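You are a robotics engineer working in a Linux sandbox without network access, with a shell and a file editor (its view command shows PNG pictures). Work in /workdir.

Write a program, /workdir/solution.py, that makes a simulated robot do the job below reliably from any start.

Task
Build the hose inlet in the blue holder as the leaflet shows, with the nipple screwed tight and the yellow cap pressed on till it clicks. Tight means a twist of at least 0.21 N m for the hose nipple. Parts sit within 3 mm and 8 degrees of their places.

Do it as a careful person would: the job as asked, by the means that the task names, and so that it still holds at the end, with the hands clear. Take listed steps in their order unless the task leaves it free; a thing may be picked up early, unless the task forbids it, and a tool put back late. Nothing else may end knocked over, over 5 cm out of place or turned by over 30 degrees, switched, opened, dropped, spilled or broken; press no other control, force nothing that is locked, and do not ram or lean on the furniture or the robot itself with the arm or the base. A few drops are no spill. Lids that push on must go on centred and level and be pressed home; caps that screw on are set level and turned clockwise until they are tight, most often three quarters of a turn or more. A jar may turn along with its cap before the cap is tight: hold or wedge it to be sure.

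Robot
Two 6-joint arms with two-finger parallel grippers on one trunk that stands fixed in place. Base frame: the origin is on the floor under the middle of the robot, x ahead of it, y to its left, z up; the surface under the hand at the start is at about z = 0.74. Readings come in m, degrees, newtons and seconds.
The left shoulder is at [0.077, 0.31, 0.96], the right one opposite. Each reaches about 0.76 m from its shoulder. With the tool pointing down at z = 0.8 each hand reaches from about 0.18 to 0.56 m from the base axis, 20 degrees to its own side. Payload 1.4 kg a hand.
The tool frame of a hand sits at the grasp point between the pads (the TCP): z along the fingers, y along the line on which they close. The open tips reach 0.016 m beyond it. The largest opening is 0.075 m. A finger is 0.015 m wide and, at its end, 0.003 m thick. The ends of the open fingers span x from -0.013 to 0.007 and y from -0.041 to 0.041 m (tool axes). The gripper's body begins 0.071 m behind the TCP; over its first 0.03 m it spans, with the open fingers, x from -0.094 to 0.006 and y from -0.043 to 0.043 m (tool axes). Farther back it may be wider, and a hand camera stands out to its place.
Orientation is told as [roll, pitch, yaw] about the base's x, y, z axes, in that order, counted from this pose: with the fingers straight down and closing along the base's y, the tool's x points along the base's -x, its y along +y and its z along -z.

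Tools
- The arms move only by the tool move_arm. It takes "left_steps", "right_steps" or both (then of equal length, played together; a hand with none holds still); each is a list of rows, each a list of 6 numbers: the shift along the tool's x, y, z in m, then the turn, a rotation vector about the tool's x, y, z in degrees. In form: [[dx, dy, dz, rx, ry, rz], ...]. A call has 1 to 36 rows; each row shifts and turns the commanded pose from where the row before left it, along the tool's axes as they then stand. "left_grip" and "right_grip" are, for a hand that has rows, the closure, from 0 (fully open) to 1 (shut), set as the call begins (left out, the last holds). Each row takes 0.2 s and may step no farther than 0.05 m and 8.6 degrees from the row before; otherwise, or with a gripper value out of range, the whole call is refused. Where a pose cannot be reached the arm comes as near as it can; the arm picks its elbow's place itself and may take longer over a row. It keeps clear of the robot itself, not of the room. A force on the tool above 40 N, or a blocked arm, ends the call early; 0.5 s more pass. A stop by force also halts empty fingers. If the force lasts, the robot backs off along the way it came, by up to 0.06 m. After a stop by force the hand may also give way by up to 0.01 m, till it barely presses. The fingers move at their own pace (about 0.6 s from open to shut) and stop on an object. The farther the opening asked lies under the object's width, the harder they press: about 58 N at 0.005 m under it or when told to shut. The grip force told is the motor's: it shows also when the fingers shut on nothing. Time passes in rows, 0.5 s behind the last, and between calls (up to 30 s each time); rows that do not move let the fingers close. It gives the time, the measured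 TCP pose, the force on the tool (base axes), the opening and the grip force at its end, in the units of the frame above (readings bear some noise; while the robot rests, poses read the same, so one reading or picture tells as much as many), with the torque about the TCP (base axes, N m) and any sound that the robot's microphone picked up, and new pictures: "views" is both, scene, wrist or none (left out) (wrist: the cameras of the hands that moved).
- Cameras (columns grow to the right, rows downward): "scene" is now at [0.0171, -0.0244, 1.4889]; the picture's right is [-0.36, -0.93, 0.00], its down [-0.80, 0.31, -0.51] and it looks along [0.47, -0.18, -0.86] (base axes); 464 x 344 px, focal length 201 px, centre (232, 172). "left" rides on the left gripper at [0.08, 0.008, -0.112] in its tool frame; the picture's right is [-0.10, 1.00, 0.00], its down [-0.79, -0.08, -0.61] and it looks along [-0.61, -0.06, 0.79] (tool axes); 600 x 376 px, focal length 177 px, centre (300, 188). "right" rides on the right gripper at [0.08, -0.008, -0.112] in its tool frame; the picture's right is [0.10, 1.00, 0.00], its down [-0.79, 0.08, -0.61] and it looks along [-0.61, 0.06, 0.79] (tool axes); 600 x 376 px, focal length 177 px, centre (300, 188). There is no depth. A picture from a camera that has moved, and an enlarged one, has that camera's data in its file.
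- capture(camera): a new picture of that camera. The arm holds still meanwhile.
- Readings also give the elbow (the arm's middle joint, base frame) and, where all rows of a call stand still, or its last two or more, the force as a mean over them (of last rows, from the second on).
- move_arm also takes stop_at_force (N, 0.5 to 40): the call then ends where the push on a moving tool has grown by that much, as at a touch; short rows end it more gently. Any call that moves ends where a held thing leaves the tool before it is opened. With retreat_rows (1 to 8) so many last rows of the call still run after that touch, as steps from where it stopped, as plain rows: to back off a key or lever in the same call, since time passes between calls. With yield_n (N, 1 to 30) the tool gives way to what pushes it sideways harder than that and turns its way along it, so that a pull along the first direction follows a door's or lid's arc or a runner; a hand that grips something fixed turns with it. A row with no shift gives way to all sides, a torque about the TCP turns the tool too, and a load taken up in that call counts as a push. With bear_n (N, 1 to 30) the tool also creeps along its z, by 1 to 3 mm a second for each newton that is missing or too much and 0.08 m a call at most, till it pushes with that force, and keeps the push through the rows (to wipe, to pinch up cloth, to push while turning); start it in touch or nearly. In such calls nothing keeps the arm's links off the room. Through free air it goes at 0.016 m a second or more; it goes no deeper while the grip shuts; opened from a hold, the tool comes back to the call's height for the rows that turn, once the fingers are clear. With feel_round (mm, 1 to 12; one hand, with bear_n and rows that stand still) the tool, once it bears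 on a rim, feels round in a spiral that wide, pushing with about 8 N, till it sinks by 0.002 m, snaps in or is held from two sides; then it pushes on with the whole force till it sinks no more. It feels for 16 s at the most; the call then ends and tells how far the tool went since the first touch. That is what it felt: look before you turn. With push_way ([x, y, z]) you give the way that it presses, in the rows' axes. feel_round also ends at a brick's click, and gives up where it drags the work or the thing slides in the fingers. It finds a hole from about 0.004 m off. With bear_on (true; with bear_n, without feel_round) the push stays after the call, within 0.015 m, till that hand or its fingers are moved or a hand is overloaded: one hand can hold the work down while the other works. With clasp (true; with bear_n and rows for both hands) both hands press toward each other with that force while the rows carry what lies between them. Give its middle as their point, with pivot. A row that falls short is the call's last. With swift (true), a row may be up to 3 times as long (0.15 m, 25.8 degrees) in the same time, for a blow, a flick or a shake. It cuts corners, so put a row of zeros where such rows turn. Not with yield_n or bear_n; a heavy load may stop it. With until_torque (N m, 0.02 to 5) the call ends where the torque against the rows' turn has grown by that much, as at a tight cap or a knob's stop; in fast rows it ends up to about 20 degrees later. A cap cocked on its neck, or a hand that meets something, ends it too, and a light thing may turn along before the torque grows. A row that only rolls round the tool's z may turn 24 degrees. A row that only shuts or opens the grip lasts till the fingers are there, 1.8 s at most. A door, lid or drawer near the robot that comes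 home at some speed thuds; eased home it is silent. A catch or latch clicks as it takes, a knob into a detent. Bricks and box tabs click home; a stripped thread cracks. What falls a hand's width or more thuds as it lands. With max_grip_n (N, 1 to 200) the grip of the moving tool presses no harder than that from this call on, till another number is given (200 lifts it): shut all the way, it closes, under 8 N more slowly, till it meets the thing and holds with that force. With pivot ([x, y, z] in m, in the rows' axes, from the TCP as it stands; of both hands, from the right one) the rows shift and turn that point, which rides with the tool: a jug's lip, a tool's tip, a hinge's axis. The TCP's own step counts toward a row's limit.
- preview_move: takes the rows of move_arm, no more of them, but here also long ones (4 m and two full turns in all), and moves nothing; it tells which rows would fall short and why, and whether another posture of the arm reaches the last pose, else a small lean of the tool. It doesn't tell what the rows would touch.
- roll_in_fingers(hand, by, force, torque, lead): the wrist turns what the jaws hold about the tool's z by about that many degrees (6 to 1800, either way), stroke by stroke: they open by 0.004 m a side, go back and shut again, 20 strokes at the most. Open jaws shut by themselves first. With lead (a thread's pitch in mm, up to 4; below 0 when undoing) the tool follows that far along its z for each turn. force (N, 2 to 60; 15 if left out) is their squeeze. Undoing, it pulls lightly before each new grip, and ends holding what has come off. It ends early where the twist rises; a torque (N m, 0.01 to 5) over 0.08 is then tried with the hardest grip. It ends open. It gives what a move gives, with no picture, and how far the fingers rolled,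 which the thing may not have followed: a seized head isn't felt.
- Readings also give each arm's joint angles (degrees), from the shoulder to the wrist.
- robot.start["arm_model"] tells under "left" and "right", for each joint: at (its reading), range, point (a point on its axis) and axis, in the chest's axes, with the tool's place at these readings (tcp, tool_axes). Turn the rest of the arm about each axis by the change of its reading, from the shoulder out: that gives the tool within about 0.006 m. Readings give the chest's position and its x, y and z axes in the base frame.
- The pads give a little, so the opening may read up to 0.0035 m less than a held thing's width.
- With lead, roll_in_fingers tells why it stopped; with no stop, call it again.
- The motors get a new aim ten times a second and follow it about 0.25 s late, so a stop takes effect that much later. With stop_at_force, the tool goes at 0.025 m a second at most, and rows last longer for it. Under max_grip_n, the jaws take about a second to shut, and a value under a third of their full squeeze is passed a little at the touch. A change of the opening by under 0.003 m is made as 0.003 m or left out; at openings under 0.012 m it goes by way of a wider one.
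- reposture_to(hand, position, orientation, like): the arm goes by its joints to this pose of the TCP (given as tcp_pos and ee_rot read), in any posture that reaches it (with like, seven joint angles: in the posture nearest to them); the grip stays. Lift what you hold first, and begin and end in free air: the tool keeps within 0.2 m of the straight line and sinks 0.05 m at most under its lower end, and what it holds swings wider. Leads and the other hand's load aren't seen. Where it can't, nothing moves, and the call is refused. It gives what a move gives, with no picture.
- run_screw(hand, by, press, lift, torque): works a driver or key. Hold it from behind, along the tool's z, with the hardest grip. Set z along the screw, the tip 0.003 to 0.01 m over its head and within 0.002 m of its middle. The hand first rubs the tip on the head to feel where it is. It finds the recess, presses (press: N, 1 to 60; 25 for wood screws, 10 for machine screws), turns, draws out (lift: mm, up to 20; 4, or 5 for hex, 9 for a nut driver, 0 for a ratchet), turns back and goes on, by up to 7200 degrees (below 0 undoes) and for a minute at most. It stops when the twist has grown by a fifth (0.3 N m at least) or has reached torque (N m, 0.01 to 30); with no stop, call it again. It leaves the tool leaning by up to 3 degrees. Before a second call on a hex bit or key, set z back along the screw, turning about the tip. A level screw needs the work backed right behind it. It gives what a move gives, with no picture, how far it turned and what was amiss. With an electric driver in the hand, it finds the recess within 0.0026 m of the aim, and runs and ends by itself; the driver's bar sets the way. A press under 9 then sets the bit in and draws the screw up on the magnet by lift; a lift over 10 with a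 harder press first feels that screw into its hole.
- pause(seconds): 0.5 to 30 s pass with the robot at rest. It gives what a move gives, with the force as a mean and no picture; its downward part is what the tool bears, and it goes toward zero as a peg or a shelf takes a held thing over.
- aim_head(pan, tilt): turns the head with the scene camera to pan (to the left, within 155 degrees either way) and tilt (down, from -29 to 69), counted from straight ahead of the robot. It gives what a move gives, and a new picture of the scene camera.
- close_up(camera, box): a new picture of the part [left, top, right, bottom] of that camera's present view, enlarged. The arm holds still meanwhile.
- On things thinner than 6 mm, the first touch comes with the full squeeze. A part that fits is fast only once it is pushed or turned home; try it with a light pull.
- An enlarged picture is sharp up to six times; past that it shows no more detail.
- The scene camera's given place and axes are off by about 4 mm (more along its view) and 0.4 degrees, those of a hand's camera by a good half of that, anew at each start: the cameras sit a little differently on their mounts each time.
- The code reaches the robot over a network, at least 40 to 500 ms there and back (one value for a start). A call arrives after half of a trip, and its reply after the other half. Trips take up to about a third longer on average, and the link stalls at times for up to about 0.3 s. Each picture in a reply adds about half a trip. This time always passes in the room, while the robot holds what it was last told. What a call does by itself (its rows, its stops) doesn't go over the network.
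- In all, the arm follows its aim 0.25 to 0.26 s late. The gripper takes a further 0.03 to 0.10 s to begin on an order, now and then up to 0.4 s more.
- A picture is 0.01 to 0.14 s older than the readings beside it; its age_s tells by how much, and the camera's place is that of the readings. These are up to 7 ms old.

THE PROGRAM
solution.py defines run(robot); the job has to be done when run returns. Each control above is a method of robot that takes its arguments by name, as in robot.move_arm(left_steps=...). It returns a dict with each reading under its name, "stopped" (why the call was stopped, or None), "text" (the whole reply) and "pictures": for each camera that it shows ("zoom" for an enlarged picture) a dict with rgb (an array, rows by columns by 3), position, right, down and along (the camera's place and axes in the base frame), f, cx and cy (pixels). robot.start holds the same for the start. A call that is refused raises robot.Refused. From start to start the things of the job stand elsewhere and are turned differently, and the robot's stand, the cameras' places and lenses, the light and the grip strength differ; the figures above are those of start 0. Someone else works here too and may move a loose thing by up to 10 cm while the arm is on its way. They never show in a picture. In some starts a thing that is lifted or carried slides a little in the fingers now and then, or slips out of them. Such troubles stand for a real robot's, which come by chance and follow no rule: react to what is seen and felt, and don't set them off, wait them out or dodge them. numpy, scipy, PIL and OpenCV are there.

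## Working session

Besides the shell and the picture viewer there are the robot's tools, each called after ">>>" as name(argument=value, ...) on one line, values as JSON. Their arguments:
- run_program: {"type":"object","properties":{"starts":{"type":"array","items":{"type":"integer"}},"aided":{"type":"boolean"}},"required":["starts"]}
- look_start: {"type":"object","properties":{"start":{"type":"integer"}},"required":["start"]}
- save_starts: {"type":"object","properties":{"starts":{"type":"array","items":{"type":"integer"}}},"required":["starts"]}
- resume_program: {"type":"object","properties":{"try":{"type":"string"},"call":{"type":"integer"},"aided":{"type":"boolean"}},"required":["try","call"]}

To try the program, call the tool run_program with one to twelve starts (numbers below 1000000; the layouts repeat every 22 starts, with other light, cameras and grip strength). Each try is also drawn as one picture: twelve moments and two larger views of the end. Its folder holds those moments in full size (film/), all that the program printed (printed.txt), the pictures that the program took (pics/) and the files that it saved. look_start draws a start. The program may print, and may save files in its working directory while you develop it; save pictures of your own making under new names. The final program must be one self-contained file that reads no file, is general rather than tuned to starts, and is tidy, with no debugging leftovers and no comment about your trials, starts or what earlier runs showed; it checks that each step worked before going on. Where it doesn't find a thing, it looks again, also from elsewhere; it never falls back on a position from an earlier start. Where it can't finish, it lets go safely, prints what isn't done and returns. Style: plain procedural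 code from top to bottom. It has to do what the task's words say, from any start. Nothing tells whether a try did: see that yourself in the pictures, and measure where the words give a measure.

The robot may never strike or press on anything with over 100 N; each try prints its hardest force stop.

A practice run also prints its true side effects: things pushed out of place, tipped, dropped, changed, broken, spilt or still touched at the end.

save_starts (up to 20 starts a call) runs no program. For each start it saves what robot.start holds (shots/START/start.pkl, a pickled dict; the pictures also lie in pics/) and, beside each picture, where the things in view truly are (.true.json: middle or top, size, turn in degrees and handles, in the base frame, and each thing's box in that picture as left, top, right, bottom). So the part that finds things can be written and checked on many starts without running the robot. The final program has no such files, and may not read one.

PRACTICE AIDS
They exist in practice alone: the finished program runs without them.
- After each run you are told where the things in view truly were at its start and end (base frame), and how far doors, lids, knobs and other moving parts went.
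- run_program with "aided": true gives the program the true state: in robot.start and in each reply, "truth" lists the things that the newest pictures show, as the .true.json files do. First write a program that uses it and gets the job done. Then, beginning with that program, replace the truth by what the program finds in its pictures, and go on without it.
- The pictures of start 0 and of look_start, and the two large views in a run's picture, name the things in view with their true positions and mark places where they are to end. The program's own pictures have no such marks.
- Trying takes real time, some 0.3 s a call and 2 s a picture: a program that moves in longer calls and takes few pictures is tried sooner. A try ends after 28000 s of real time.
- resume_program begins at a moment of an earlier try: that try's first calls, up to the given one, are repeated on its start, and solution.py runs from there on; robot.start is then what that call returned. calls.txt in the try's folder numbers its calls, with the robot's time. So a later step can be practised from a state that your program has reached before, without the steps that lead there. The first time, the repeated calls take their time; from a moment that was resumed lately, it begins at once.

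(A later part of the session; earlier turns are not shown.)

```bash
cd /workdir && cat src/10_geometry.py src/20_kinematics.py src/30_shapes.py
```

```text
"""Builds the hose inlet: elbow, strainer, gasket, nipple and cap, in the leaflet's order.

The bolted-down holder serves as a calibration target for both arms and all cameras. Parts are
located by fitting their outlines to enlarged pictures. Poses are 4 x 4 matrices in metres;
angles are in degrees, and the dimensions of the parts in millimetres.
"""
import cv2
import numpy as np
from numpy.linalg import inv, norm
from scipy.spatial import ConvexHull
from scipy.spatial.transform import Rotation

TABLE = 0.74
X, Y, Z = np.eye(3)
S = {}


class Trouble(Exception):
    """A step did not work."""


class Slip(Trouble):
    """A part has left the fingers."""


class Impasse(Exception):
    """Trying again would not help."""


# ---------------------------------------------------------------- poses

def shift(x=0.0, y=0.0, z=0.0):
    pose = np.eye(4)
    pose[:3, 3] = x, y, z
    return pose


def turn(axis, degrees):
    """Rotation about a unit axis; an array of angles gives an array of poses."""
    angle = np.radians(degrees)[..., None, None]
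    cross = np.cross(np.eye(3), axis)
    pose = np.zeros(angle.shape[:-2] + (4, 4))
    pose[..., :3, :3] = np.eye(3) + np.sin(angle) * cross + (1 - np.cos(angle)) * cross @ cross
    pose[..., 3, 3] = 1
    return pose


def carry(pose, points):
    return np.asarray(points, float) @ np.swapaxes(pose[..., :3, :3], -1, -2) + (
        pose[:3, 3] if pose.ndim == 2 else pose[..., None, :3, 3])


def nudged(pose, change):
    """The pose shifted by change[:3] and turned about its own origin by change[3:] (radians)."""
    moved = shift(*(pose[:3, 3] + change[:3]))
    moved[:3, :3] = cv2.Rodrigues(np.asarray(change[3:], float))[0] @ pose[:3, :3]
    return moved


def offset(pose, origin):
    """The change that nudges origin to pose."""
    rotation = Rotation.from_matrix(pose[:3, :3] @ origin[:3, :3].T)
    return np.r_[pose[:3, 3] - origin[:3, 3], rotation.as_rotvec()]


def spread(millimetres, degrees):
    return np.r_[np.ones(3) * millimetres / 1000, np.radians(np.ones(3) * degrees)]


def heading(vector):
    return np.degrees(np.arctan2(vector[..., 1], vector[..., 0]))


def angle_between(a, b):
    return np.degrees(np.arccos(np.clip(a @ b / norm(a) / norm(b), -1, 1)))


def wrapped(degrees, period=360):
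    return (degrees + period / 2) % period - period / 2


DOWN = turn(Y, 180)


def hand_pose(position, yaw, tilt=0.0):
    """Fingers down, then tilted so that they point away from the hand's camera."""
    return shift(*position) @ turn(Z, yaw) @ turn(Y, -tilt) @ DOWN


# ---------------------------------------------------------------- arm geometry

SIDE = {'left': 1.0, 'right': -1.0}
LOWEST = np.array([-110.0, -25.0, 32.0, -80.0, 8.0, -118.0])
HIGHEST = np.array([110.0, 105.0, 160.0, 88.0, 172.0, 118.0])
UPPER_ARM, FOREARM, FOREARM_BEND, WRIST = 0.264, 0.2523, 13.75, 0.0738
WRIST_TO_TCP = np.array([0.044, 0.0, 0.1664])


def shoulder(hand):
    return np.array([0.06, 0.3 * SIDE[hand], 0.96])


def tool_pose(hand, q):
    s = SIDE[hand]
    q = np.moveaxis(q, -1, 0)
    return (shift(*shoulder(hand)) @ turn(Z, -s * q[0]) @ shift(0.02) @ turn(Y, q[1])
            @ shift(z=UPPER_ARM) @ turn(Y, q[2] - FOREARM_BEND) @ shift(z=FOREARM)
            @ turn(Y, q[3] + FOREARM_BEND) @ shift(z=WRIST) @ turn(X, s * (90 - q[4]))
            @ turn(Z, -s * q[5]) @ shift(*WRIST_TO_TCP))


def joints_for(hand, pose):
    """Joint angles for one pose or many; out of reach, the arm stays short of full stretch, where it sways."""
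    s = SIDE[hand]
    wrist = pose[..., :3, 3] - pose[..., :3, :3] @ WRIST_TO_TCP - shoulder(hand)
    azimuth = heading(wrist)
    local = turn(Z, -azimuth) @ pose
    pitch = np.arctan2(local[..., 0, 2], local[..., 2, 2]) % (2 * np.pi)
    lean = -np.degrees(np.arcsin(np.clip(local[..., 1, 2], -1, 1)))
    roll = heading((turn(X, -lean) @ turn(Y, -np.degrees(pitch)) @ local)[..., :3, 0])
    out = np.hypot(wrist[..., 0], wrist[..., 1]) - 0.02 - WRIST * np.sin(pitch)
    up = wrist[..., 2] - WRIST * np.cos(pitch)
    cosine = (out ** 2 + up ** 2 - UPPER_ARM ** 2 - FOREARM ** 2) / (2 * UPPER_ARM * FOREARM)
    bend = np.maximum(np.arccos(np.clip(cosine, -1, 1)), np.radians(LOWEST[2] - FOREARM_BEND))
    lift = np.arctan2(out, up) - np.arctan2(FOREARM * np.sin(bend), UPPER_ARM + FOREARM * np.cos(bend))
    lift, bend, pitch = np.degrees(lift), np.degrees(bend) + FOREARM_BEND, np.degrees(pitch)
    return np.stack([-s * azimuth, lift, bend, pitch - lift - bend, 90 - s * lean, -s * roll], -1)


def leeway(hand, pose):
    """Degrees left to the nearest joint limit, with 2.5 mm of spare reach as one; below zero: out of reach."""
    q = read_joints(hand, pose)
    reach, most = ((UPPER_ARM + FOREARM) * np.cos(np.radians(bend - FOREARM_BEND) / 2)
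                   for bend in (q[..., 2], LOWEST[2]))
    return np.minimum(np.minimum(q - LOWEST, HIGHEST - q).min(-1), (most - reach) / 0.0025)


# ---------------------------------------------------------------- shapes
# A solid is convex and given by its corners. A shape is a list of patches:
# (colour, solids whose common outline shows that colour, solids that may hide it).
# A part's frame lies in the middle of its foot, with z up as the part sits in the inlet.

def turned(*profile, sides=36):
    angles = np.radians(np.arange(sides) * 360 / sides + 30)
    return np.vstack([np.c_[r * np.cos(angles), r * np.sin(angles), np.full(sides, z)]
                      for r, z in profile]) / 1000


def block(x, y, z, bevel=0.0):
    low, high = np.array([x, y, z], float).T
    signs = np.array([[i, j, k] for i in (-1, 1) for j in (-1, 1) for k in (-1, 1)])
    halves = [(high - low) / 2 - bevel * (1 - axis) for axis in np.eye(3)[:3 if bevel else 1]]
    return np.vstack([(low + high) / 2 + signs * half for half in halves]) / 1000


def finger_solids(gap):
    """Both fingers in the tool's frame."""
    solids = []
    for side in (-1, 1):
        rings = [np.array([[x, side * (y + 500 * gap), z] for x, y in (
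            (front, inner), (front, outer), (back, inner), (back, inner + 1.5))]) / 1000
            for z, back, front, inner, outer in FINGER]
        solids += [np.vstack(pair) for pair in zip(rings, rings[1:])]
    return solids


# Sections of a finger: z, x of its back and its front, y of its inner and its outer face.
FINGER = np.array([(14.7, -4.1, 5.9, 0.0, 2.78), (10.7, -10.0, 5.9, 0.05, 3.57),
                   (-11.55, -28.6, 5.75, 0.66, 7.61), (-26.3, -42.0, 6.1, 1.76, 13.32),
                   (-51.3, -61.2, 6.0, 2.06, 23.95), (-71.0, -90.0, 6.0, 2.5, 27.0)])
GRIPPER_BODY = block((-94, 8), (-55, 55), (-110, -64))

NEST = block((-20.63, 20.63), (-20.63, 20.63), (8, 32.08))
BOLT_PLACES = [np.array([x, y, 0]) / 1000 for x in (-46, 46) for y in (-29, 29)]
BOLTS = [turned((4.6, 8.9), (4.6, 12.3), sides=6) + place for place in BOLT_PLACES]
ALONG_OUTLET = shift(z=0.013) @ turn(Y, 90)

SOLIDS = {
    'holder': [block((-54.91, 54.91), (-37.84, 37.84), (0, 8))] + BOLTS
    + [carry(turn(Z, side), block((14, 20.63), (-20.63, 20.63), (8, 32.08))) for side in (0, 90, 180, 270)],
    'leaflet': [np.array([[x, y, z] for x in (-210, 210) for y, z in ((0, 0), (150, 265), (193, 0))]) / 1000],
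    'board': [block((-82.5, 82.5), (-28, 28), (0, 10), 1), turned((6.5, 10), (6.5, 20))]
    + [turned((13.5, 10), (13.5, 14.5)) + [x, 0, 0] for x in (-0.055, 0.055)],
    'elbow': [block((-13, 13), (-13, 13), (0, 24), 1.5), turned((12.48, 23), (12.48, 41.05), (11.53, 42)),
              carry(ALONG_OUTLET, turned((9.17, 12), (9.17, 22))),
              carry(ALONG_OUTLET, turned((9.1, 21.6), (10.07, 22.6), (10.07, 37.4)))],
    'strainer': [turned((5.6, 0), (6.2, 1.2), (6.2, 12.7)), turned((9, 12.7), (9, 13.7))],
    'gasket': [turned((9, 0), (9, 2.4))],
    'nipple': [turned((7.65, 0), (9.57, 1.9), (9.57, 11)),
               np.vstack([turned((15, 11.7), (15, 20.8), sides=6), turned((12.95, 10.5), (12.95, 22), sides=24)]),
               turned((6.33, 21), (6.33, 46.5), (5.2, 52))],
    'cap': [turned((10.9, 0), (10.9, 2.1)), turned((9.58, 2.1), (9.36, 20), (8.35, 21))]}

SHAPES = {
    'holder': [('grey', [block((-54.91, 54.91), (-37.84, 37.84), (4.76, 8), 1.53)], [NEST] + BOLTS),
               ('blue', [NEST], []),
               ('light', [block((-22.15, 22.15), (-34.63, -23.37), (8.35, 8.36))], [NEST])]
    + [('light', [turned((6.02, 8.89), sides=24) + place], [NEST, bolt]) for place, bolt in zip(BOLT_PLACES, BOLTS)],
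    'leaflet': [('white', [SOLIDS['leaflet'][0][[0, 1, 3, 4]]], [])],
    'board': [('white', SOLIDS['board'][:1], [])],
    'elbow': [('yellow', SOLIDS['elbow'], [])],
    'strainer': [('grey', SOLIDS['strainer'], []), ('dark', [turned((5.27, 13.7))], []),
                 ('any', [turned((9, 13.7))], [])],
    'gasket': [('red', SOLIDS['gasket'], [])],
    'nipple': [('yellow', SOLIDS['nipple'], [])],
    'cap': [('yellow', SOLIDS['cap'], [])]}

# The ways in which a thing can rest on a level surface; the first is upright.
LEANS = {'board': [np.eye(4)],
         'elbow': [np.eye(4), turn(X, 90), turn(X, -90), turn(Y, -90), turn(Y, 180)],
         'strainer': [np.eye(4), turn(Y, 180), turn(Y, 76.5)],
         'gasket': [np.eye(4)],
         'nipple': [np.eye(4), turn(Y, 90), turn(Y, 104)],
         'cap': [np.eye(4), turn(Y, 180), turn(Y, 94.5)]}


def tumbled(name):
    """The leans of a part that has come to rest against something."""
    if name == 'elbow':
        return [turn(Y, tilt) @ turn(Z, roll) for tilt in range(18, 180, 18)
                for roll in np.linspace(0, 360, int(18 * np.sin(np.radians(tilt))) + 1, endpoint=False)]
    return [turn(Y, tilt) for tilt in range(15, 91 if name == 'gasket' else 180, 15)]


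def middle(name):
    corners = np.vstack(SOLIDS[name])
    return (corners.min(0) + corners.max(0)) / 2


def solids_at(name, pose):
    return [carry(pose, solid) for solid in SOLIDS[name]]


def resting(name, lean, place, yaws):
    """Poses of a thing that rests in that way with its middle above the place."""
    x, y, _ = carry(lean, middle(name))
    return shift(*place) @ turn(Z, yaws) @ shift(-x, -y, -np.vstack(solids_at(name, lean))[:, 2].min()) @ lean


def yaws_of(name, lean, step=15):
    """The turns about the vertical that can be told apart."""
    if name in ('elbow', 'board') or abs(lean[2, 2]) < 0.999:
        return np.arange(0, 180 if name == 'board' else 360, step)
    return np.arange(0, 60 if name == 'nipple' else 1, step)
```

```bash
cd /workdir && cat src/40_vision.py src/50_calibration.py
```

```text
# ---------------------------------------------------------------- fitting outlines to pictures

# How far, in pixels, edges are looked for in the successive rounds of a fit.
WIDE, MEDIUM, NARROW = (24, 16, 10, 6, 4, 3), (12, 8, 5, 3, 3), (5, 4, 3, 3)


def pixels(view, points):
    """Pixel places of points given in the camera's frame."""
    return np.array([view['cx'], view['cy']]) + view['f'] * points[..., :2] / np.maximum(points[..., 2:], 1e-3)


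def project(view, points):
    return pixels(view, carry(inv(view['eye']), points))


def on_plane(view, uv, height):
    flat = (np.asarray(uv, float) - [view['cx'], view['cy']]) / view['f']
    rays = np.concatenate([flat, np.ones_like(flat[..., :1])], -1) @ view['eye'][:3, :3].T
    origin = view['eye'][:3, 3]
    return origin + rays * (height - origin[2]) / np.minimum(rays[..., 2:], -1e-3)


def tone(colour, rgb):
    """How much the pixels look like that colour rather than like its surroundings."""
    r, g, b = np.moveaxis(np.log(rgb + np.float32(10)), -1, 0)
    if colour == 'yellow':
        return np.clip(r - b, -0.3, 0.7)
    if colour == 'blue':
        return 1.5 * np.clip(b - (r + g) / 2, 0.15, 0.8)
    if colour == 'red':
        return np.clip(np.minimum(r - g, r - 2 * g + b), 0.0, 0.7)
    if colour == 'grey':
        return -1.5 * np.clip(g - r, 0.0, 0.5)
    if colour == 'white':
        return np.minimum(r, b)
    if colour == 'black':
        return -np.clip(g - r, 0.1, 0.5) - 0.5 * g
    if colour == 'dark':
        return -0.7 * np.maximum(r, np.maximum(g, b))
    return 0.23 * (r + g + b)


def hull(uv):
    corners = cv2.convexHull(uv.astype(np.float32), returnPoints=False).ravel()
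    sides = np.roll(uv[corners], -1, 0) - uv[corners]
    lengths = np.maximum(norm(sides, axis=1), 1e-9)
    return corners, lengths, np.c_[sides[:, 1], -sides[:, 0]] / lengths[:, None]


def bounds(uv):
    """The half planes that enclose the points, as rows (normal, distance)."""
    corners, lengths, normals = hull(uv)
    return np.c_[normals, -(uv[corners] * normals).sum(1)][lengths > 0.05]


def beyond(planes, uv):
    return (uv @ planes[:, :2].T + planes[:, 2]).max(1) if len(planes) else np.full(len(uv), np.inf)


def is_flat(solids):
    return np.ptp(solids[0][:, 2]) < 1e-4


def faces_away(view, solids, pose):
    """A flat patch shows only from above."""
    return is_flat(solids) and carry(inv(pose), view['eye'][:3, 3])[2] < solids[0][0, 2] + 0.015


def outline(view, shape, pose, covers):
    """For each patch, points along its visible outline: (colour, points, pixels, normals)."""
    size = np.array(view['rgb'].shape[1::-1])
    to_eye = inv(view['eye']) @ pose
    covers = [(solid[:, 2].max(), norm(solid.mean(0) - view['eye'][:3, 3]), bounds(project(view, solid)))
              for solid in covers]
    for colour, solids, fronts in shape:
        if faces_away(view, solids, pose):
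            continue
        flats = [pixels(view, carry(to_eye, solid)) for solid in solids]
        own = [bounds(uv) for uv in flats]
        # A flat patch lies within its thing, so that what is below or behind it does not blur its outline.
        lowest, farthest = carry(pose, solids[0])[:, 2].min(), norm(carry(to_eye, solids[0]), axis=1).max()
        hiding = [planes for top, distance, planes in covers
                  if not is_flat(solids) or top > lowest + 0.002 and distance < farthest + 0.008]
        hiding += [bounds(pixels(view, carry(to_eye, solid))) for solid in fronts]
        for solid, uv, planes in zip(solids, flats, own):
            corners, lengths, normals = hull(uv)
            ends = np.cumsum(lengths)
            along = np.arange(1.0, min(ends[-1], 4000), np.clip(ends[-1] / 80, 2, 4))
            side = np.searchsorted(ends, along)
            back = ((ends[side] - along) / lengths[side])[:, None]
            points = solid[corners[side]] * back + solid[np.roll(corners, -1)[side]] * (1 - back)
            places, normals = pixels(view, carry(to_eye, points)), normals[side]
            keep = ((places > 3) & (places < size - 3)).all(1)
            for other in own:
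                if other is not planes:
                    keep &= beyond(other, places + 1.5 * normals) > 1
            for other in hiding:
                keep &= beyond(other, places) > 3
            if keep.any():
                yield colour, points[keep], places[keep], normals[keep]


def find_edges(image, colour, places, normals, reach):
    """Along each normal: where the colour ends, to a fraction of a pixel, and how clearly."""
    steps = np.arange(-reach - 4, reach + 5, dtype=float)
    profile = 0
    for aside in (-1.3, 0, 1.3):
        line = places + aside * normals[:, ::-1] * [-1, 1] - 0.5
        line = (line[:, None] + steps[:, None] * normals[:, None]).astype(np.float32)
        profile = profile + cv2.remap(image, line, None, cv2.INTER_LINEAR, borderMode=cv2.BORDER_REPLICATE) / 3
    level = np.log(profile + 10) if colour == 'any' else tone(colour, profile)
    drop = (level[:, 2:-6] + level[:, 3:-5] - level[:, 5:-3] - level[:, 6:-2]) / 2
    if colour == 'any':
        drop = np.minimum(abs(drop).max(2), 0.3)
    best = np.argmax(drop * (1 - 0.4 * (steps[4:-4] / reach) ** 2), 1)
    rows = np.arange(len(places))
    window = profile[rows[:, None], best[:, None] + np.arange(1, 8)]
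    contrast = window[:, -2:].mean(1) - window[:, :2].mean(1)
    slope = np.maximum(np.einsum('ijk,ik->ij', np.diff(window, axis=1), contrast), 0) ** 2 + 1e-9
    distance = steps[4:-4][best] + slope @ np.arange(-2.5, 3) / slope.sum(1)
    return distance, np.clip((drop[rows, best] - 0.08) / 0.15, 0, 1)


def doubt_about(pose, millimetres, degrees, frame=None):
    """The covariance of a pose that may be shifted along and turned about the axes of a frame."""
    frame = shift(*pose[:3, 3]) if frame is None else frame
    axes = frame[:3, :3]
    root = np.block([[axes, np.cross(axes.T, pose[:3, 3] - frame[:3, 3]).T], [np.zeros((3, 3)), axes]])
    root = root * spread(np.array(millimetres), np.array(degrees))
    return root @ root.T


def fit(view, shape, guess, doubt, covers=(), reaches=MEDIUM):
    """Fits the shape's pose to the picture's edges. doubt is the guess's covariance.

    Returns the pose, the share of the outline that lies on edges, and the information matrix.
    """
    image = view['rgb'].astype(np.float32)
    to_eye = inv(view['eye'])
    prior = inv(doubt)
    pose = guess
    for reach in reaches:
        found = [(points, places, normals, *find_edges(image, colour, places, normals, reach))
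                 for colour, points, places, normals in outline(view, shape, pose, covers)]
        if sum(len(patch[0]) for patch in found) < 12:
            return guess, 0.0, prior
        points, places, normals, distance, clear = map(np.concatenate, zip(*found))
        edge = (places * normals).sum(1) + distance
        for scale in (reach / 2, reach / 3, reach / 5):
            placed = carry(pose, points)
            seen = carry(to_eye, placed)
            miss = edge - (pixels(view, seen) * normals).sum(1)
            slope = np.c_[normals, -(normals * seen[:, :2]).sum(1) / seen[:, 2]]
            slope = slope * view['f'] / seen[:, 2:] @ to_eye[:3, :3]
            slope = np.c_[slope, np.cross(placed - pose[:3, 3], slope)]
            weight = clear / (1 + (miss / scale) ** 2) ** 2 / (2 * scale) ** 2
            information = slope.T @ (slope * weight[:, None])
            pull = slope.T @ (weight * miss) - prior @ offset(pose, guess)
            pose = nudged(pose, np.linalg.solve(information + prior, pull))
    return pose, float(np.mean(clear * (abs(miss) < 1.5))), information


def paint(size, flats):
    picture = np.zeros(size, np.uint8)
    for uv in flats:
        corners = cv2.convexHull(np.clip(uv - 0.5, -3000, 3000).astype(np.float32))
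        cv2.fillConvexPoly(picture, np.round(corners * 8).astype(np.int32), 1, shift=3)
    return picture


def colour_mask(view, colour, covers):
    """1 where the picture has the colour, 0 where it has not, and between them where it is covered."""
    low, high = {'yellow': (0.1, 0.45), 'blue': (0.45, 0.8), 'red': (0.2, 0.4), 'grey': (-0.55, -0.3),
                 'white': (0.6, 0.9), 'dark': (0.5, 0.8)}[colour]
    level = tone(colour, view['rgb'])
    if colour in ('white', 'dark'):
        level -= np.median(level[tone('grey', view['rgb']) <= np.percentile(tone('grey', view['rgb']), 20)])
    mask = np.clip((level - low) / (high - low), 0, 1)
    return np.where(paint(mask.shape, [project(view, solid) for solid in covers]), np.float32(0.4), mask)


def match(view, mask, solids, poses, radius, level=True):
    """Slides the silhouette of each pose over the mask by up to radius, keeping its height or its distance.

    Returns (score, pose) pairs, best first; 1 means all of that colour inside and none around.
    """
    corners = np.vstack(solids)
    depth = carry(inv(view['eye']) @ poses[0], corners.mean(0))[2]
    scale = min(1.0, 45 * depth / (view['f'] * norm(np.ptp(corners, axis=0))))
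    mask = cv2.resize(mask, None, fx=scale, fy=scale, interpolation=cv2.INTER_AREA)
    slide, half = int(min(radius * view['f'] / depth, 600) * scale) + 1, 50
    results = []
    for pose in poses:
        centre = carry(pose, corners.mean(0))
        anchor = project(view, centre) * scale
        inside = paint((2 * half, 2 * half), [project(view, carry(pose, solid)) * scale - anchor + half
                                              for solid in solids])
        around = cv2.dilate(inside, np.ones((7, 7), np.uint8)) - cv2.dilate(inside, np.ones((3, 3), np.uint8))
        kernel = (inside / max(inside.sum(), 1) - around / max(around.sum(), 1)).astype(np.float32)
        window = cv2.warpAffine(mask, np.c_[np.eye(2), half + slide - anchor], (2 * (half + slide),) * 2)
        _, score, _, place = cv2.minMaxLoc(cv2.matchTemplate(window, kernel, cv2.TM_CCORR))
        uv = (anchor + place - slide) / scale
        if level:
            move = on_plane(view, uv, centre[2]) - centre
        else:
            move = view['eye'][:3, :2] @ (uv - anchor / scale) * depth / view['f']
        results.append((score, shift(*move) @ pose))
    return sorted(results, key=lambda result: -result[0])


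# ---------------------------------------------------------------- calibration
# One Kalman filter holds the holder's place, the error of each camera's mount, a shift of each
# arm and, for each joint, a fixed error and a small one (play) that changes when the joint moves.

SLOT = {'holder': slice(0, 3), 'scene': slice(3, 9),
        'left mount': slice(9, 15), 'left shift': slice(15, 18),
        'left fixed': slice(18, 24), 'left play': slice(24, 30),
        'right mount': slice(30, 36), 'right shift': slice(36, 39),
        'right fixed': slice(39, 45), 'right play': slice(45, 51)}
STATES = 51
PLAY = np.array([0.13, 0.1, 0.12, 0.18, 0.18, 0.18])


def start_calibration(start):
    arm = np.r_[spread(2.5, 0.25), 0.003, 0.003, 0.003, 0.6, 0.6, 0.8, 3.0, 2.0, 2.0, PLAY]
    S['state'] = np.zeros(STATES)
    S['covariance'] = np.diag(np.r_[1.0, 1.0, 90.0, spread(5, 0.4), arm, arm] ** 2)
    S.update(read={}, aim={}, joints={}, gap={}, mount={}, bracket={})
    note(start)
    for hand in SIDE:
        S['mount'][hand] = S['bracket'][hand] = inv(S['read'][hand]) @ told_eye(start['pictures'][hand])
        S['aim'][hand] = S['read'][hand]
        # The joints' errors turn the hand far more than they shift it: the arm's shift makes up for them.
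        q = joints_for(hand, hand_pose((0.35, 0.3 * SIDE[hand], 0.9), 0))
        coupling = np.eye(STATES)
        coupling[SLOT[hand + ' shift'], SLOT[hand + ' fixed']] = (
            tool_pose(hand, q) - tool_pose(hand, q + np.eye(6)))[:, :3, 3].T
        S['covariance'] = coupling @ S['covariance'] @ coupling.T


def note(reply):
    """Keeps the readings of a reply."""
    S['reply'] = reply
    heard = ' '.join(line for line in reply['text'].split('\n') if line.startswith('heard'))
    S['clicked'] = 'cap' in S['built'] and (S['clicked'] or 'snap' in heard or 'click' in heard)
    for hand in SIDE:
        q = np.delete(reply[hand + '_joint angles'], 2)
        kept = np.ones(STATES)
        kept[SLOT[hand + ' play']] = np.exp(-np.maximum(abs(q - S['joints'].get(hand, q)) - 0.1, 0) / 8)
        S['state'] *= kept
        S['covariance'] *= np.outer(kept, kept)
        play = SLOT[hand + ' play']
        S['covariance'][play, play] += np.diag(PLAY ** 2 * (1 - kept[play] ** 2))
        roll, pitch, yaw = reply[hand + '_ee_rot']
        S['read'][hand] = shift(*reply[hand + '_tcp_pos']) @ turn(Z, yaw) @ turn(Y, pitch) @ turn(X, roll) @ DOWN
        S['joints'][hand] = q
        S['gap'][hand] = reply[hand + '_finger_gap']
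    return reply


def told_eye(picture):
    eye = shift(*picture['position'])
    eye[:3, :3] = Rotation.from_matrix(np.array([picture[k] for k in ('right', 'down', 'along')]).T).as_matrix()
    return eye


def joint_error(hand, state=None):
    state = S['state'] if state is None else state
    return state[SLOT[hand + ' fixed']] + state[SLOT[hand + ' play']]


def arm_shift(hand, state=None):
    return shift(*(S['state'] if state is None else state)[SLOT[hand + ' shift']])


def true_tool(hand, state=None):
    q = S['joints'][hand]
    moved = arm_shift(hand, state) @ tool_pose(hand, q + joint_error(hand, state))
    return moved @ inv(tool_pose(hand, q)) @ S['read'][hand]


def read_joints(hand, pose):
    """What the motors read when the tool truly has this pose."""
    return joints_for(hand, inv(arm_shift(hand)) @ pose) - joint_error(hand)


def true_mount(hand, state=None):
    return nudged(S['mount'][hand], (S['state'] if state is None else state)[SLOT[hand + ' mount']])


def true_eye(camera, state=None):
    if camera == 'scene':
        return nudged(S['head'], (S['state'] if state is None else state)[SLOT['scene']])
    return true_tool(camera, state) @ true_mount(camera, state)


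def holder_pose(state=None):
    x, y, yaw = (S['state'] if state is None else state)[SLOT['holder']]
    return shift(x, y, TABLE) @ turn(Z, yaw)


def learn(mismatch, information, floor):
    """Updates the filter so that mismatch(state), a measured pose against its model, vanishes."""
    noise = inv(information + 1e-3 * np.eye(6)) + np.diag(floor ** 2)
    before, covariance = S['state'], S['covariance']
    state = before
    for _ in range(2):
        miss = mismatch(state)
        slope = np.array([mismatch(state + 1e-5 * axis) - miss for axis in np.eye(STATES)]).T / 1e-5
        gain = covariance @ slope.T @ inv(slope @ covariance @ slope.T + noise)
        state = before - gain @ (miss + slope @ (before - state))
    keep = np.eye(STATES) - gain @ slope
    S['state'], S['covariance'] = state, keep @ covariance @ keep.T + gain @ noise @ gain.T


# ---------------------------------------------------------------- looking

def look(camera, point, width):
    """An enlarged picture that shows about width metres around the point."""
    lens = dict(S['lens'][camera], eye=true_eye(camera))
    size = np.array(lens['rgb'].shape[1::-1])
    depth = max(carry(inv(lens['eye']), point)[2], 0.03)
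    box = size * np.clip(lens['f'] * width / depth / size[1], 1 / 6, 1)
    corner = np.clip(project(lens, point) - box / 2, 0, size - box)
    reply = S['robot'].close_up(camera=camera, box=[int(round(v)) for v in np.r_[corner, corner + box]])
    view = dict(reply['pictures']['zoom'], camera=camera)
    if camera != 'scene':
        # The place that is told with a picture is steadier than the tool's reading.
        told, bracket = told_eye(view), S['bracket'][camera]
        S['bracket'][camera] = nudged(bracket, 0.35 * offset(inv(S['read'][camera]) @ told, bracket))
        S['read'][camera] = told @ inv(S['bracket'][camera])
    view['eye'] = true_eye(camera)
    return view


def hand_solids(hand, but=None):
    """What of the hand, and in it, may hide things from a camera."""
    solids = finger_solids(S['gap'][hand]) + [GRIPPER_BODY]
    if hand in S['held'] and S['held'][hand][0] != but:
        name, pose = S['held'][hand]
        solids += solids_at(name, pose)
    return [carry(true_tool(hand), solid) for solid in solids]


def everything():
    """The poses of all things that are known and not in a hand."""
    built = {name: holder_pose() @ pose for name, pose in S['built'].items()}
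    return {'holder': holder_pose(), **built, **S['things']}


def covers_for(view, name, pose, skip=()):
    """The solids that may hide a thing with this pose from the camera, or blur its outline."""
    covers = [] if view['camera'] == 'scene' else hand_solids(view['camera'], name)
    point, bottom = carry(pose, middle(name)), np.vstack(solids_at(name, pose))[:, 2].min()
    sight = (point - view['eye'][:3, 3]) * [1, 1, 0]
    for other, place in everything().items():
        alike = SHAPES[name][0][0] in ('grey', SHAPES[other][0][0])
        for solid in solids_at(other, place) if other != name and other not in skip else []:
            in_front = (solid.mean(0) - point) @ sight < 0 and solid[:, 2].max() > bottom + 0.002
            if (alike or in_front) and carry(inv(view['eye']), solid)[:, 2].min() > 0.02:
                covers.append(solid)
    return covers


def sight_holder(camera, rough=False):
    """Corrects the calibration by a picture of the holder; tells whether it was seen."""
    guess = holder_pose()
    view = look(camera, carry(guess, [0, 0, 0.015]), 0.17 if rough else 0.125)
    covers = [] if camera == 'scene' else hand_solids(camera)
    covers += [solid for name, pose in S['built'].items() for solid in solids_at(name, guess @ pose)]
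    if rough:
        guess = match(view, colour_mask(view, 'blue', covers), [NEST], [guess], 0.05)[0][1]
    reaches = WIDE if rough else MEDIUM
    pose, quality, information = fit(view, SHAPES['holder'], guess, doubt_about(guess, 10, 5), covers, reaches)
    trace('holder', view, SHAPES['holder'], pose, covers, quality, offset(pose, holder_pose()))
    if quality < 0.6:
        return not rough and sight_holder(camera, rough=True)
    seen = inv(view['eye']) @ pose
    learn(lambda state: offset(true_eye(camera, state) @ seen, holder_pose(state)), information, spread(0.1, 0.06))
    return True


def sight_fingers(hand):
    """Finds where the hand's camera sits by the outline of the open fingers."""
    view = look(hand, carry(true_tool(hand), [0, 0, -0.008]), 0.1)
    view['eye'] = true_mount(hand)
    shape = [('black', finger_solids(S['gap'][hand]), [block((-95, 20), (-90, 90), (-120, -50))])]
    pose, quality, information = fit(view, shape, np.eye(4), doubt_about(np.eye(4), 3, 0.3), (), WIDE)
    trace('fingers', view, shape, pose, (), quality, offset(pose, np.eye(4)))
    if quality < 0.7:
        return False
    seen = inv(view['eye']) @ pose
    learn(lambda state: offset(true_mount(hand, state) @ seen, np.eye(4)), information, spread(0.15, 0.15))
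    return True
```

```bash
cd /workdir && cat src/55_finding.py src/58_clearance.py src/60_motion.py
```

```text
# ---------------------------------------------------------------- finding things

def on_bench(points):
    return (abs(points[..., 0] - 0.52) < 0.36) & (abs(points[..., 1] + 0.03) < 0.6)


def supports(view, name, uv):
    """The places on which a thing seen at this pixel may rest, the highest first."""
    tops = [('holder', 0.008, 0.055, 0.038), ('board', 0.01, 0.083, 0.028), ('holder', 0.02, 0.012, 0.012),
            ('holder', 0.032, 0.02, 0.02)]
    if name == 'gasket':
        tops.append(('board', 0.02, 0.005, 0.005))
    if 'elbow' in S['built']:
        tops.append(('holder', 0.1 if 'nipple' in S['built'] else 0.059, 0.012, 0.012))
    known = everything()
    places, bench = [], True
    for other, height, length, width in tops:
        if other in known and name != 'board':
            x, y, _ = on_plane(view, uv, TABLE + height + min(middle(name)[2], 0.013))
            inset = ([length, width] - abs(carry(inv(known[other]), [x, y, TABLE])[:2])).min()
            bench &= inset < 0.012
            places = [(x, y, TABLE + height)] + places if inset > -0.002 else places
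    x, y, _ = on_plane(view, uv, TABLE + min(middle(name)[2], 0.013))
    return places[:1 if view['camera'] == 'scene' else 3] + [(x, y, TABLE)] * int(bench)


def stands_level(name, pose):
    return abs(pose[2, :3] if name == 'elbow' else pose[2, 2:3]).max() > 0.999


def doubt_of(name, pose):
    """How far a resting thing may be from its guess; one that is not level may lean on something."""
    lean = 0.7 if stands_level(name, pose) else 7
    return doubt_about(pose, (10, 10, 3), (lean, lean, 12), shift(*carry(pose, middle(name))))


def find(view, name, leans):
    """Searches the whole picture for a thing at rest in one of these ways. Returns (quality, pose)."""
    size = np.array(view['rgb'].shape[1::-1])
    known = [solid for other, pose in everything().items() if other != name for solid in solids_at(other, pose)
             if other == 'leaflet' or SHAPES[other][0][0] == SHAPES[name][0][0]]
    best = 0.0, None
    for colour, solids, _ in SHAPES[name][:2]:
        covers = known + ([] if view['camera'] == 'scene' else hand_solids(view['camera']))
        if colour == 'grey':
            covers = covers + [solid for other, pose in everything().items() if other != name
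                               for solid in solids_at(other, pose)]
        covers = [solid for solid in covers if carry(inv(view['eye']), solid)[:, 2].min() > 0.02]
        mask = colour_mask(view, colour, covers)
        _, _, boxes, centres = cv2.connectedComponentsWithStats((mask > 0.5).astype(np.uint8))
        span = np.ptp(np.vstack(solids), axis=0)
        guesses = []
        for (_, _, width, height, area), uv in zip(boxes[1:], centres[1:]):
            point = on_plane(view, uv, TABLE + 0.01)
            pixel = carry(inv(view['eye']), point)[2] / view['f']
            if not on_bench(point) or not 0.12 < area * pixel ** 2 / (span[1] * span.max()) < 6:
                continue
            for place in supports(view, name, uv):
                poses = [pose for lean in leans for pose in resting(name, lean, place, yaws_of(name, lean))
                         if not faces_away(view, solids, pose)]
                if poses:
                    guesses += match(view, mask, solids, poses, 0.008 + 0.3 * max(width, height) * pixel)[:8]
        for score, guess in sorted(guesses, key=lambda result: -result[0])[:10]:
            uv = project(view, np.vstack(solids_at(name, guess)))
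            if score > 0.35 and uv.min() > 0 and (uv < size).all():
                hiding = covers_for(view, name, guess)
                reaches = NARROW if np.ptp(uv, axis=0).max() < 80 else MEDIUM
                pose, quality, _ = fit(view, SHAPES[name], guess, doubt_of(name, guess), hiding, reaches)
                best = max(best, (0.6 * quality + 0.4 * score, pose), key=lambda result: result[0])
    return best


def find_fixtures():
    """Turns the head to the bench and finds the leaflet and the holder."""
    for pan, tilt in ((-3, 58), (-20, 50), (15, 50)):
        picture = note(S['robot'].aim_head(pan=pan, tilt=tilt))['pictures']['scene']
        S['lens']['scene'], S['head'] = picture, told_eye(picture)
        view = look('scene', np.array([0.65, -0.05, 0.8]), 0.9)
        mask = colour_mask(view, 'white', [])
        place = 0.68, -0.05, TABLE
        for radius in (0.3, 0.06):
            poses = shift(*place) @ turn(Z, np.arange(-125, -54, 5))
            score, pose = match(view, mask, SHAPES['leaflet'][0][1], poses, radius)[0]
            place = pose[:3, 3]
        doubt = doubt_about(pose, (20, 20, 1), (0.5, 0.5, 5))
        S['things']['leaflet'], quality, _ = fit(view, SHAPES['leaflet'], pose, doubt)
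        trace('leaflet', view, SHAPES['leaflet'], S['things']['leaflet'], (), quality)
        mask = colour_mask(view, 'blue', solids_at('leaflet', S['things']['leaflet']))
        pose = match(view, mask, [NEST], [shift(0.5, -0.05, TABLE) @ turn(Z, -90)], 0.4)[0][1]
        S['state'][SLOT['holder']] = pose[0, 3], pose[1, 3], -90
        if score > 0.3 and sight_holder('scene', rough=True):
            return
    raise Trouble('the holder and the leaflet were not found')


def survey(names, width=0.2):
    """Looks for the things with the head's camera, first where they were last seen, then all over the bench.

    Returns the best guess at each of them as (quality, pose).
    """
    before = {name: S['things'].pop(name) for name in names if name in S['things']}
    last = [carry(pose, middle(name)) for name, pose in before.items()]
    grid = [np.array([x, y, TABLE]) for x in (0.56, 0.38, 0.74, 0.22) for y in (-0.05, 0.19, -0.29, 0.43, -0.53)]
    grid.sort(key=lambda point: norm((point[:2] - [0.47, -0.05]) * [2, 1]))
    best = {name: (0.0, None) for name in names}
    seen = []
    for point in last + grid:
        wanted = [name for name in names if name not in S['things']]
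        if not wanted:
            break
        if any(norm(point - other) < 0.07 for other in seen):
            continue
        seen.append(point)
        view = look('scene', point, width)
        for name in wanted:
            best[name] = max(best[name], find(view, name, LEANS[name]), key=lambda result: result[0])
            if best[name][0] > 0.72:
                S['things'][name] = best[name][1]
                trace(name, view, SHAPES[name], best[name][1], (), best[name][0])
    for name, (quality, pose) in best.items():
        if name not in S['things'] and (name in before or quality > 0.55):
            S['things'][name] = pose if quality > 0.55 else before[name]
    return best


def survey_all():
    survey(['board'], 0.55)
    return survey([name for name in ORDER if name not in S['built']])


# ---------------------------------------------------------------- keeping clear

FACES = {name: [np.unique(ConvexHull(solid).equations.round(5), axis=0) for solid in solids]
         for name, solids in SOLIDS.items()}


def extent(name):
    return norm(np.vstack(SOLIDS[name]) - middle(name), axis=1).max()


def distance_to(name, pose, points, horizon=0.1):
    """About how far the points are from the thing; no more than the horizon is told."""
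    local = carry(inv(pose), points)
    near = norm(local - middle(name), axis=-1) < extent(name) + horizon
    distance = np.full(near.shape, horizon)
    for faces in FACES[name]:
        distance[near] = np.minimum(distance[near], (local[near] @ faces[:, :3].T + faces[:, 3]).max(1))
    return distance


def finger_balls(gap):
    """Points on both fingers, each with a margin that grows toward the root: rows (x, y, z, radius)."""
    balls = []
    for z in (14.7, 10.7, 4, -4, -12, -23, -36, -51):
        back, front, inner, outer = (np.interp(-z, -FINGER[:, 0], column) for column in FINGER.T[1:])
        for x in np.linspace(back, front, int((front - back) / 11) + 2):
            thickness = np.interp(x, (back, front), (inner + 1.5, outer))
            balls += [(x, side * (500 * gap + y), z, (14.7 - z) / 15) for side in (-1, 1) for y in (inner, thickness)]
    return np.array(balls) / 1000


def hand_balls(gap):
    rack = [(x, y * (500 * gap + 16), -74, 19) for x in (-89, -61, -33, -5) for y in (-1, 0, 1)]
    body = [(-44, 0, z, 38) for z in (-105, -140, -175)] + [(86, 0, -124, 30), (40, 0, -131, 16)]
    return np.vstack([finger_balls(gap), np.array(rack + body) / 1000])


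def clearance(hand, poses, gap, skip=(), load=None):
    """For each tool pose: the room between hand or load and the things, and above the bench."""
    balls = hand_balls(gap)
    if load:
        balls = np.vstack([balls] + [np.r_[solid.mean(0), norm(solid - solid.mean(0), axis=1).max()]
                                     for solid in solids_at(*load)])
    roll = turn(Z, SIDE[hand] * joints_for(hand, poses)[:, 5])
    wrist = carry(poses @ shift(*-WRIST_TO_TCP) @ roll, [[-0.08, 0, 0], [0, 0, -WRIST]])
    points = np.concatenate([carry(poses, balls[:, :3]), wrist], 1)
    radii = np.r_[balls[:, 3], 0.048, 0.055]
    own_base = np.maximum(points[..., 0] - 0.25, points[..., 2] - TABLE - 0.06)
    mast = norm(points[..., :2], axis=-1) - 0.13
    room = np.minimum((np.minimum(own_base, mast) - radii).min(1), 0.04)
    for name, pose in everything().items():
        if name not in skip:
            margin = 0.01 * (name == 'leaflet')
            room = np.minimum(room, (distance_to(name, pose, points) - radii - margin).min(1))
    return room, (points[..., 2] - radii).min(1) - TABLE


# ---------------------------------------------------------------- moving

def rows_through(aim, poses):
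    """The rows of move_arm that lead through the poses, rounded as the robot takes them, and where they end."""
    rows = []
    for pose in poses:
        step = offset(inv(aim) @ pose, np.eye(4))
        move, rotation = step[:3].round(4), np.degrees(step[3:]).round(2)
        rows.append([*move.tolist(), *rotation.tolist()])
        aim = aim @ nudged(np.eye(4), np.r_[move, np.radians(rotation)])
    return rows, aim


def straight(start, end, pace=0.012):
    change = offset(end, start)
    count = int(max(norm(change[:3]) / pace, np.degrees(norm(change[3:])) / 6)) + 1
    return [nudged(start, change * (k + 1) / count) for k in range(count)]


def by_joints(hand, start, end, pace=0.025):
    """Tool poses on the way from one set of joint angles to another."""
    count = 1
    while True:
        poses = tool_pose(hand, np.linspace(start, end, count + 1))
        steps = inv(poses[:-1]) @ poses[1:]
        cosines = (np.trace(steps[:, :3, :3], axis1=1, axis2=2) - 1) / 2
        if norm(steps[:, :3, 3], axis=1).max() < pace and cosines.min() > np.cos(np.radians(7)):
            return list(poses[1:])
        count += 1 + count // 8


def halted(reply):
    return bool(reply['stopped']) or 'out of reach' in reply['text']


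def play(hand, poses, **options):
    """Commands the poses (as the motors count them) in turn, and notices if a held part is lost."""
    while poses:
        rows, aim = rows_through(S['aim'][hand], tool_pose(hand, joints_for(hand, np.array(poses[:36]))))
        try:
            reply = S['robot'].move_arm(**{hand + '_steps': rows}, **options)
        except S['robot'].Refused as refusal:
            raise Trouble(str(refusal))
        S['aim'][hand], poses = aim, poses[36:]
        if halted(note(reply)):
            S['aim'][hand] = S['read'][hand]
            break
    if hand in S['held'] and not holding(hand):
        name, pose = S['held'].pop(hand)
        S['last'][name] = carry(true_tool(hand) @ pose, middle(name))
        raise Slip('the ' + name + ' slipped from the fingers')
    return reply


def holding(hand):
    return -0.006 < S['gap'][hand] - S['width'] < 0.003


def as_read(hand, pose):
    return tool_pose(hand, read_joints(hand, pose))


def travel(hand, goal):
    """Takes the hand through the air to the goal, by a detour where things are in the way."""
    for _ in range(3):
        start = true_tool(hand)
        best = -np.inf, None
        for up, back in ((0, 0), (0.03, 0), (0.06, 0.02), (0.03, 0.07), (0.1, 0.06), (0.06, 0.14), (0.15, 0.15)):
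            stops = [shift(*(up * Z + back * carry(turn(Z, heading(pose[:3, 3] - shoulder(hand))), -X))) @ pose
                     for pose in (start, goal)]
            stops = np.array([start] + stops * bool(up) + [goal])
            joints = np.clip(read_joints(hand, stops), LOWEST + 1, HIGHEST - 1)
            path = np.array([pose for a, b in zip(joints, joints[1:]) for pose in by_joints(hand, a, b)])
            truly = arm_shift(hand) @ tool_pose(hand, joints_for(hand, path) + joint_error(hand))
            room = np.minimum(*clearance(hand, np.r_[[start], truly], S['gap'][hand], load=S['held'].get(hand)))
            spare = room.min() - min(0.018, room[0] - 0.002, room[-1] - 0.002)
            best = max(best, (spare, list(path)), key=lambda result: result[0])
            if spare >= 0:
                break
        if best[0] < -0.014:
            raise Trouble('there is no free way for the ' + hand + ' hand')
        reply = play(hand, straight(S['aim'][hand], best[1][0], 0.03) + best[1][1:])
        if not reply['stopped'] and norm(offset(goal, true_tool(hand))[:3]) < 0.02:
            return
    raise Trouble('the ' + hand + ' hand does not get where it should')


def is_at(hand, goal, across, along):
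    """Whether the tool is at the goal, within these tolerances sideways and in height."""
    miss = offset(goal, true_tool(hand))
    return norm(miss[:2]) < across and abs(miss[2]) < along and norm(miss[3:]) < max(0.02, 20 * across)


def settle(hand, goal, across, along, tries=20):
    """Works the tool onto the goal against the joints' friction; tells whether it got there."""
    first_lead = offset(S['aim'][hand], S['read'][hand])[:3]
    for _ in range(tries):
        if is_at(hand, goal, across, along):
            return True
        miss = offset(goal, true_tool(hand))
        if is_at(hand, goal, 0.001, 0.002) or norm(miss[3:]) < 0.02 and is_at(hand, goal, 0.002, 0.003):
            # The last bit is made with the wrist, whose joints stick least.
            aside = miss[:3] * [0.5, 0.5, 0]
            change = np.r_[aside + Z * 0.5 * miss[2] * (abs(miss[2]) > 0.7 * along), np.cross(aside, Z) / 0.2]
        else:
            change = miss * max(0.6, 1 - 0.0015 / norm(miss[:3]))
        reply = play(hand, straight(S['aim'][hand], nudged(S['aim'][hand], change), 0.005))
        if halted(reply) or norm(offset(S['aim'][hand], S['read'][hand])[:3] - first_lead) > 0.012:
            break
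    return is_at(hand, goal, across, along)


def rise(hand, height):
    """Lifts the tool straight up, as far as it reaches."""
    while leeway(hand, shift(z=height) @ true_tool(hand)) < 1 and height > 0.015:
        height -= 0.005
    start = true_tool(hand)
    settle(hand, shift(z=min(height, 0.008)) @ start, 0.003, 0.003, 2)
    settle(hand, shift(z=height) @ start, 0.004, 0.004, 1)


def set_gap(hand, gap, force=200):
    closure = float(np.clip(1 - gap / 0.075, 0, 1))
    return play(hand, [S['aim'][hand]], **{hand + '_grip': closure}, max_grip_n=force)


def parking(hand):
    return hand_pose((0.2, 0.55 * SIDE[hand], 0.97), 45 * SIDE[hand])


def park(but=None):
    for hand in SIDE:
        if hand != but and norm(offset(parking(hand), true_tool(hand))[:3]) > 0.05:
            travel(hand, parking(hand))


def viewpoint(hand, point, yaw, tilt, back, out=0.0):
    """A free tool pose that looks at the point, as near to the wanted one as the arm can reach."""
    azimuth = heading(point - shoulder(hand))
    poses = np.array([hand_pose(point, azimuth + yaw * (1 - more / 60), tilt + more) @ shift(out, 0, -back - farther)
                      for farther in (0, 0.03, 0.07) for more in range(0, 45, 5)])
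    usable = (leeway(hand, poses) > 4) & (np.minimum(*clearance(hand, poses, S['gap'][hand])) > 0.015)
    return poses[usable][0] if usable.any() else None


def overlook(point, elevation, distance, bearing=0):
    """Brings a hand's camera to look at the point from about that elevation and bearing.

    Returns the hand, or None if neither can do so.
    """
    hands = sorted(SIDE, key=lambda hand: norm(point - shoulder(hand)) + 0.2 * norm(point - true_tool(hand)[:3, 3]))
    for lower, farther in ((0, 0), (0, 0.04), (8, 0.02), (16, 0.04), (24, 0.08)):
        for hand in hands:
            azimuth = heading(point - shoulder(hand))
            mount = true_mount(hand)
            poses = np.array([turn(Z, azimuth) @ turn(Y, -pitch) @ turn(X, lean) @ DOWN @ turn(Z, roll)
                              for pitch in range(-10, 51, 10) for lean in (-25, 0, 25) for roll in range(-90, 91, 30)])
            sight = carry(turn(Z, azimuth + bearing) @ turn(Y, elevation - lower), -X) * (distance + farther)
            poses[:, :3, 3] = point + sight - poses[:, :3, :3] @ mount[:3, 3]
            seen = carry(inv(poses @ mount), [point])[:, 0]
            slant = seen[:, :2] / np.maximum(seen[:, 2:], 1e-3)
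            poses = poses[(abs(slant[:, 0]) < 0.9) & (abs(slant[:, 1] + 0.3) < 0.42) & (leeway(hand, poses) > 5)]
            if len(poses):
                room, height = clearance(hand, poses, S['gap'][hand])
                poses = poses[(room > 0.02) & (height > 0.06)]
            if len(poses):
                park(but=hand)
                travel(hand, poses[norm(joints_for(hand, poses) - S['joints'][hand], axis=1).argmin()])
                return hand
    return None


def calibrate(hand):
    """Looks at the holder from several postures, which tells the errors of the arm's joints."""
    sightings, fingers = 0, False
    for yaw, tilt, back, out in ((0, 15, 0.1, 0.06), (75, 20, 0.08, 0.04), (30, 35, 0.07, 0),
                                 (-75, 20, 0.08, 0.04), (-20, 0, 0.08, 0.09)):
        goal = viewpoint(hand, carry(holder_pose(), [0, 0, 0.02]), yaw, tilt, back, out)
        if goal is not None:
            travel(hand, goal)
            fingers = fingers or sight_fingers(hand)
            sightings += sight_holder(hand, rough=sightings < 2)
    park()
    if sightings < 3 or not fingers:
        raise Trouble('the ' + hand + ' arm could not be calibrated')
```

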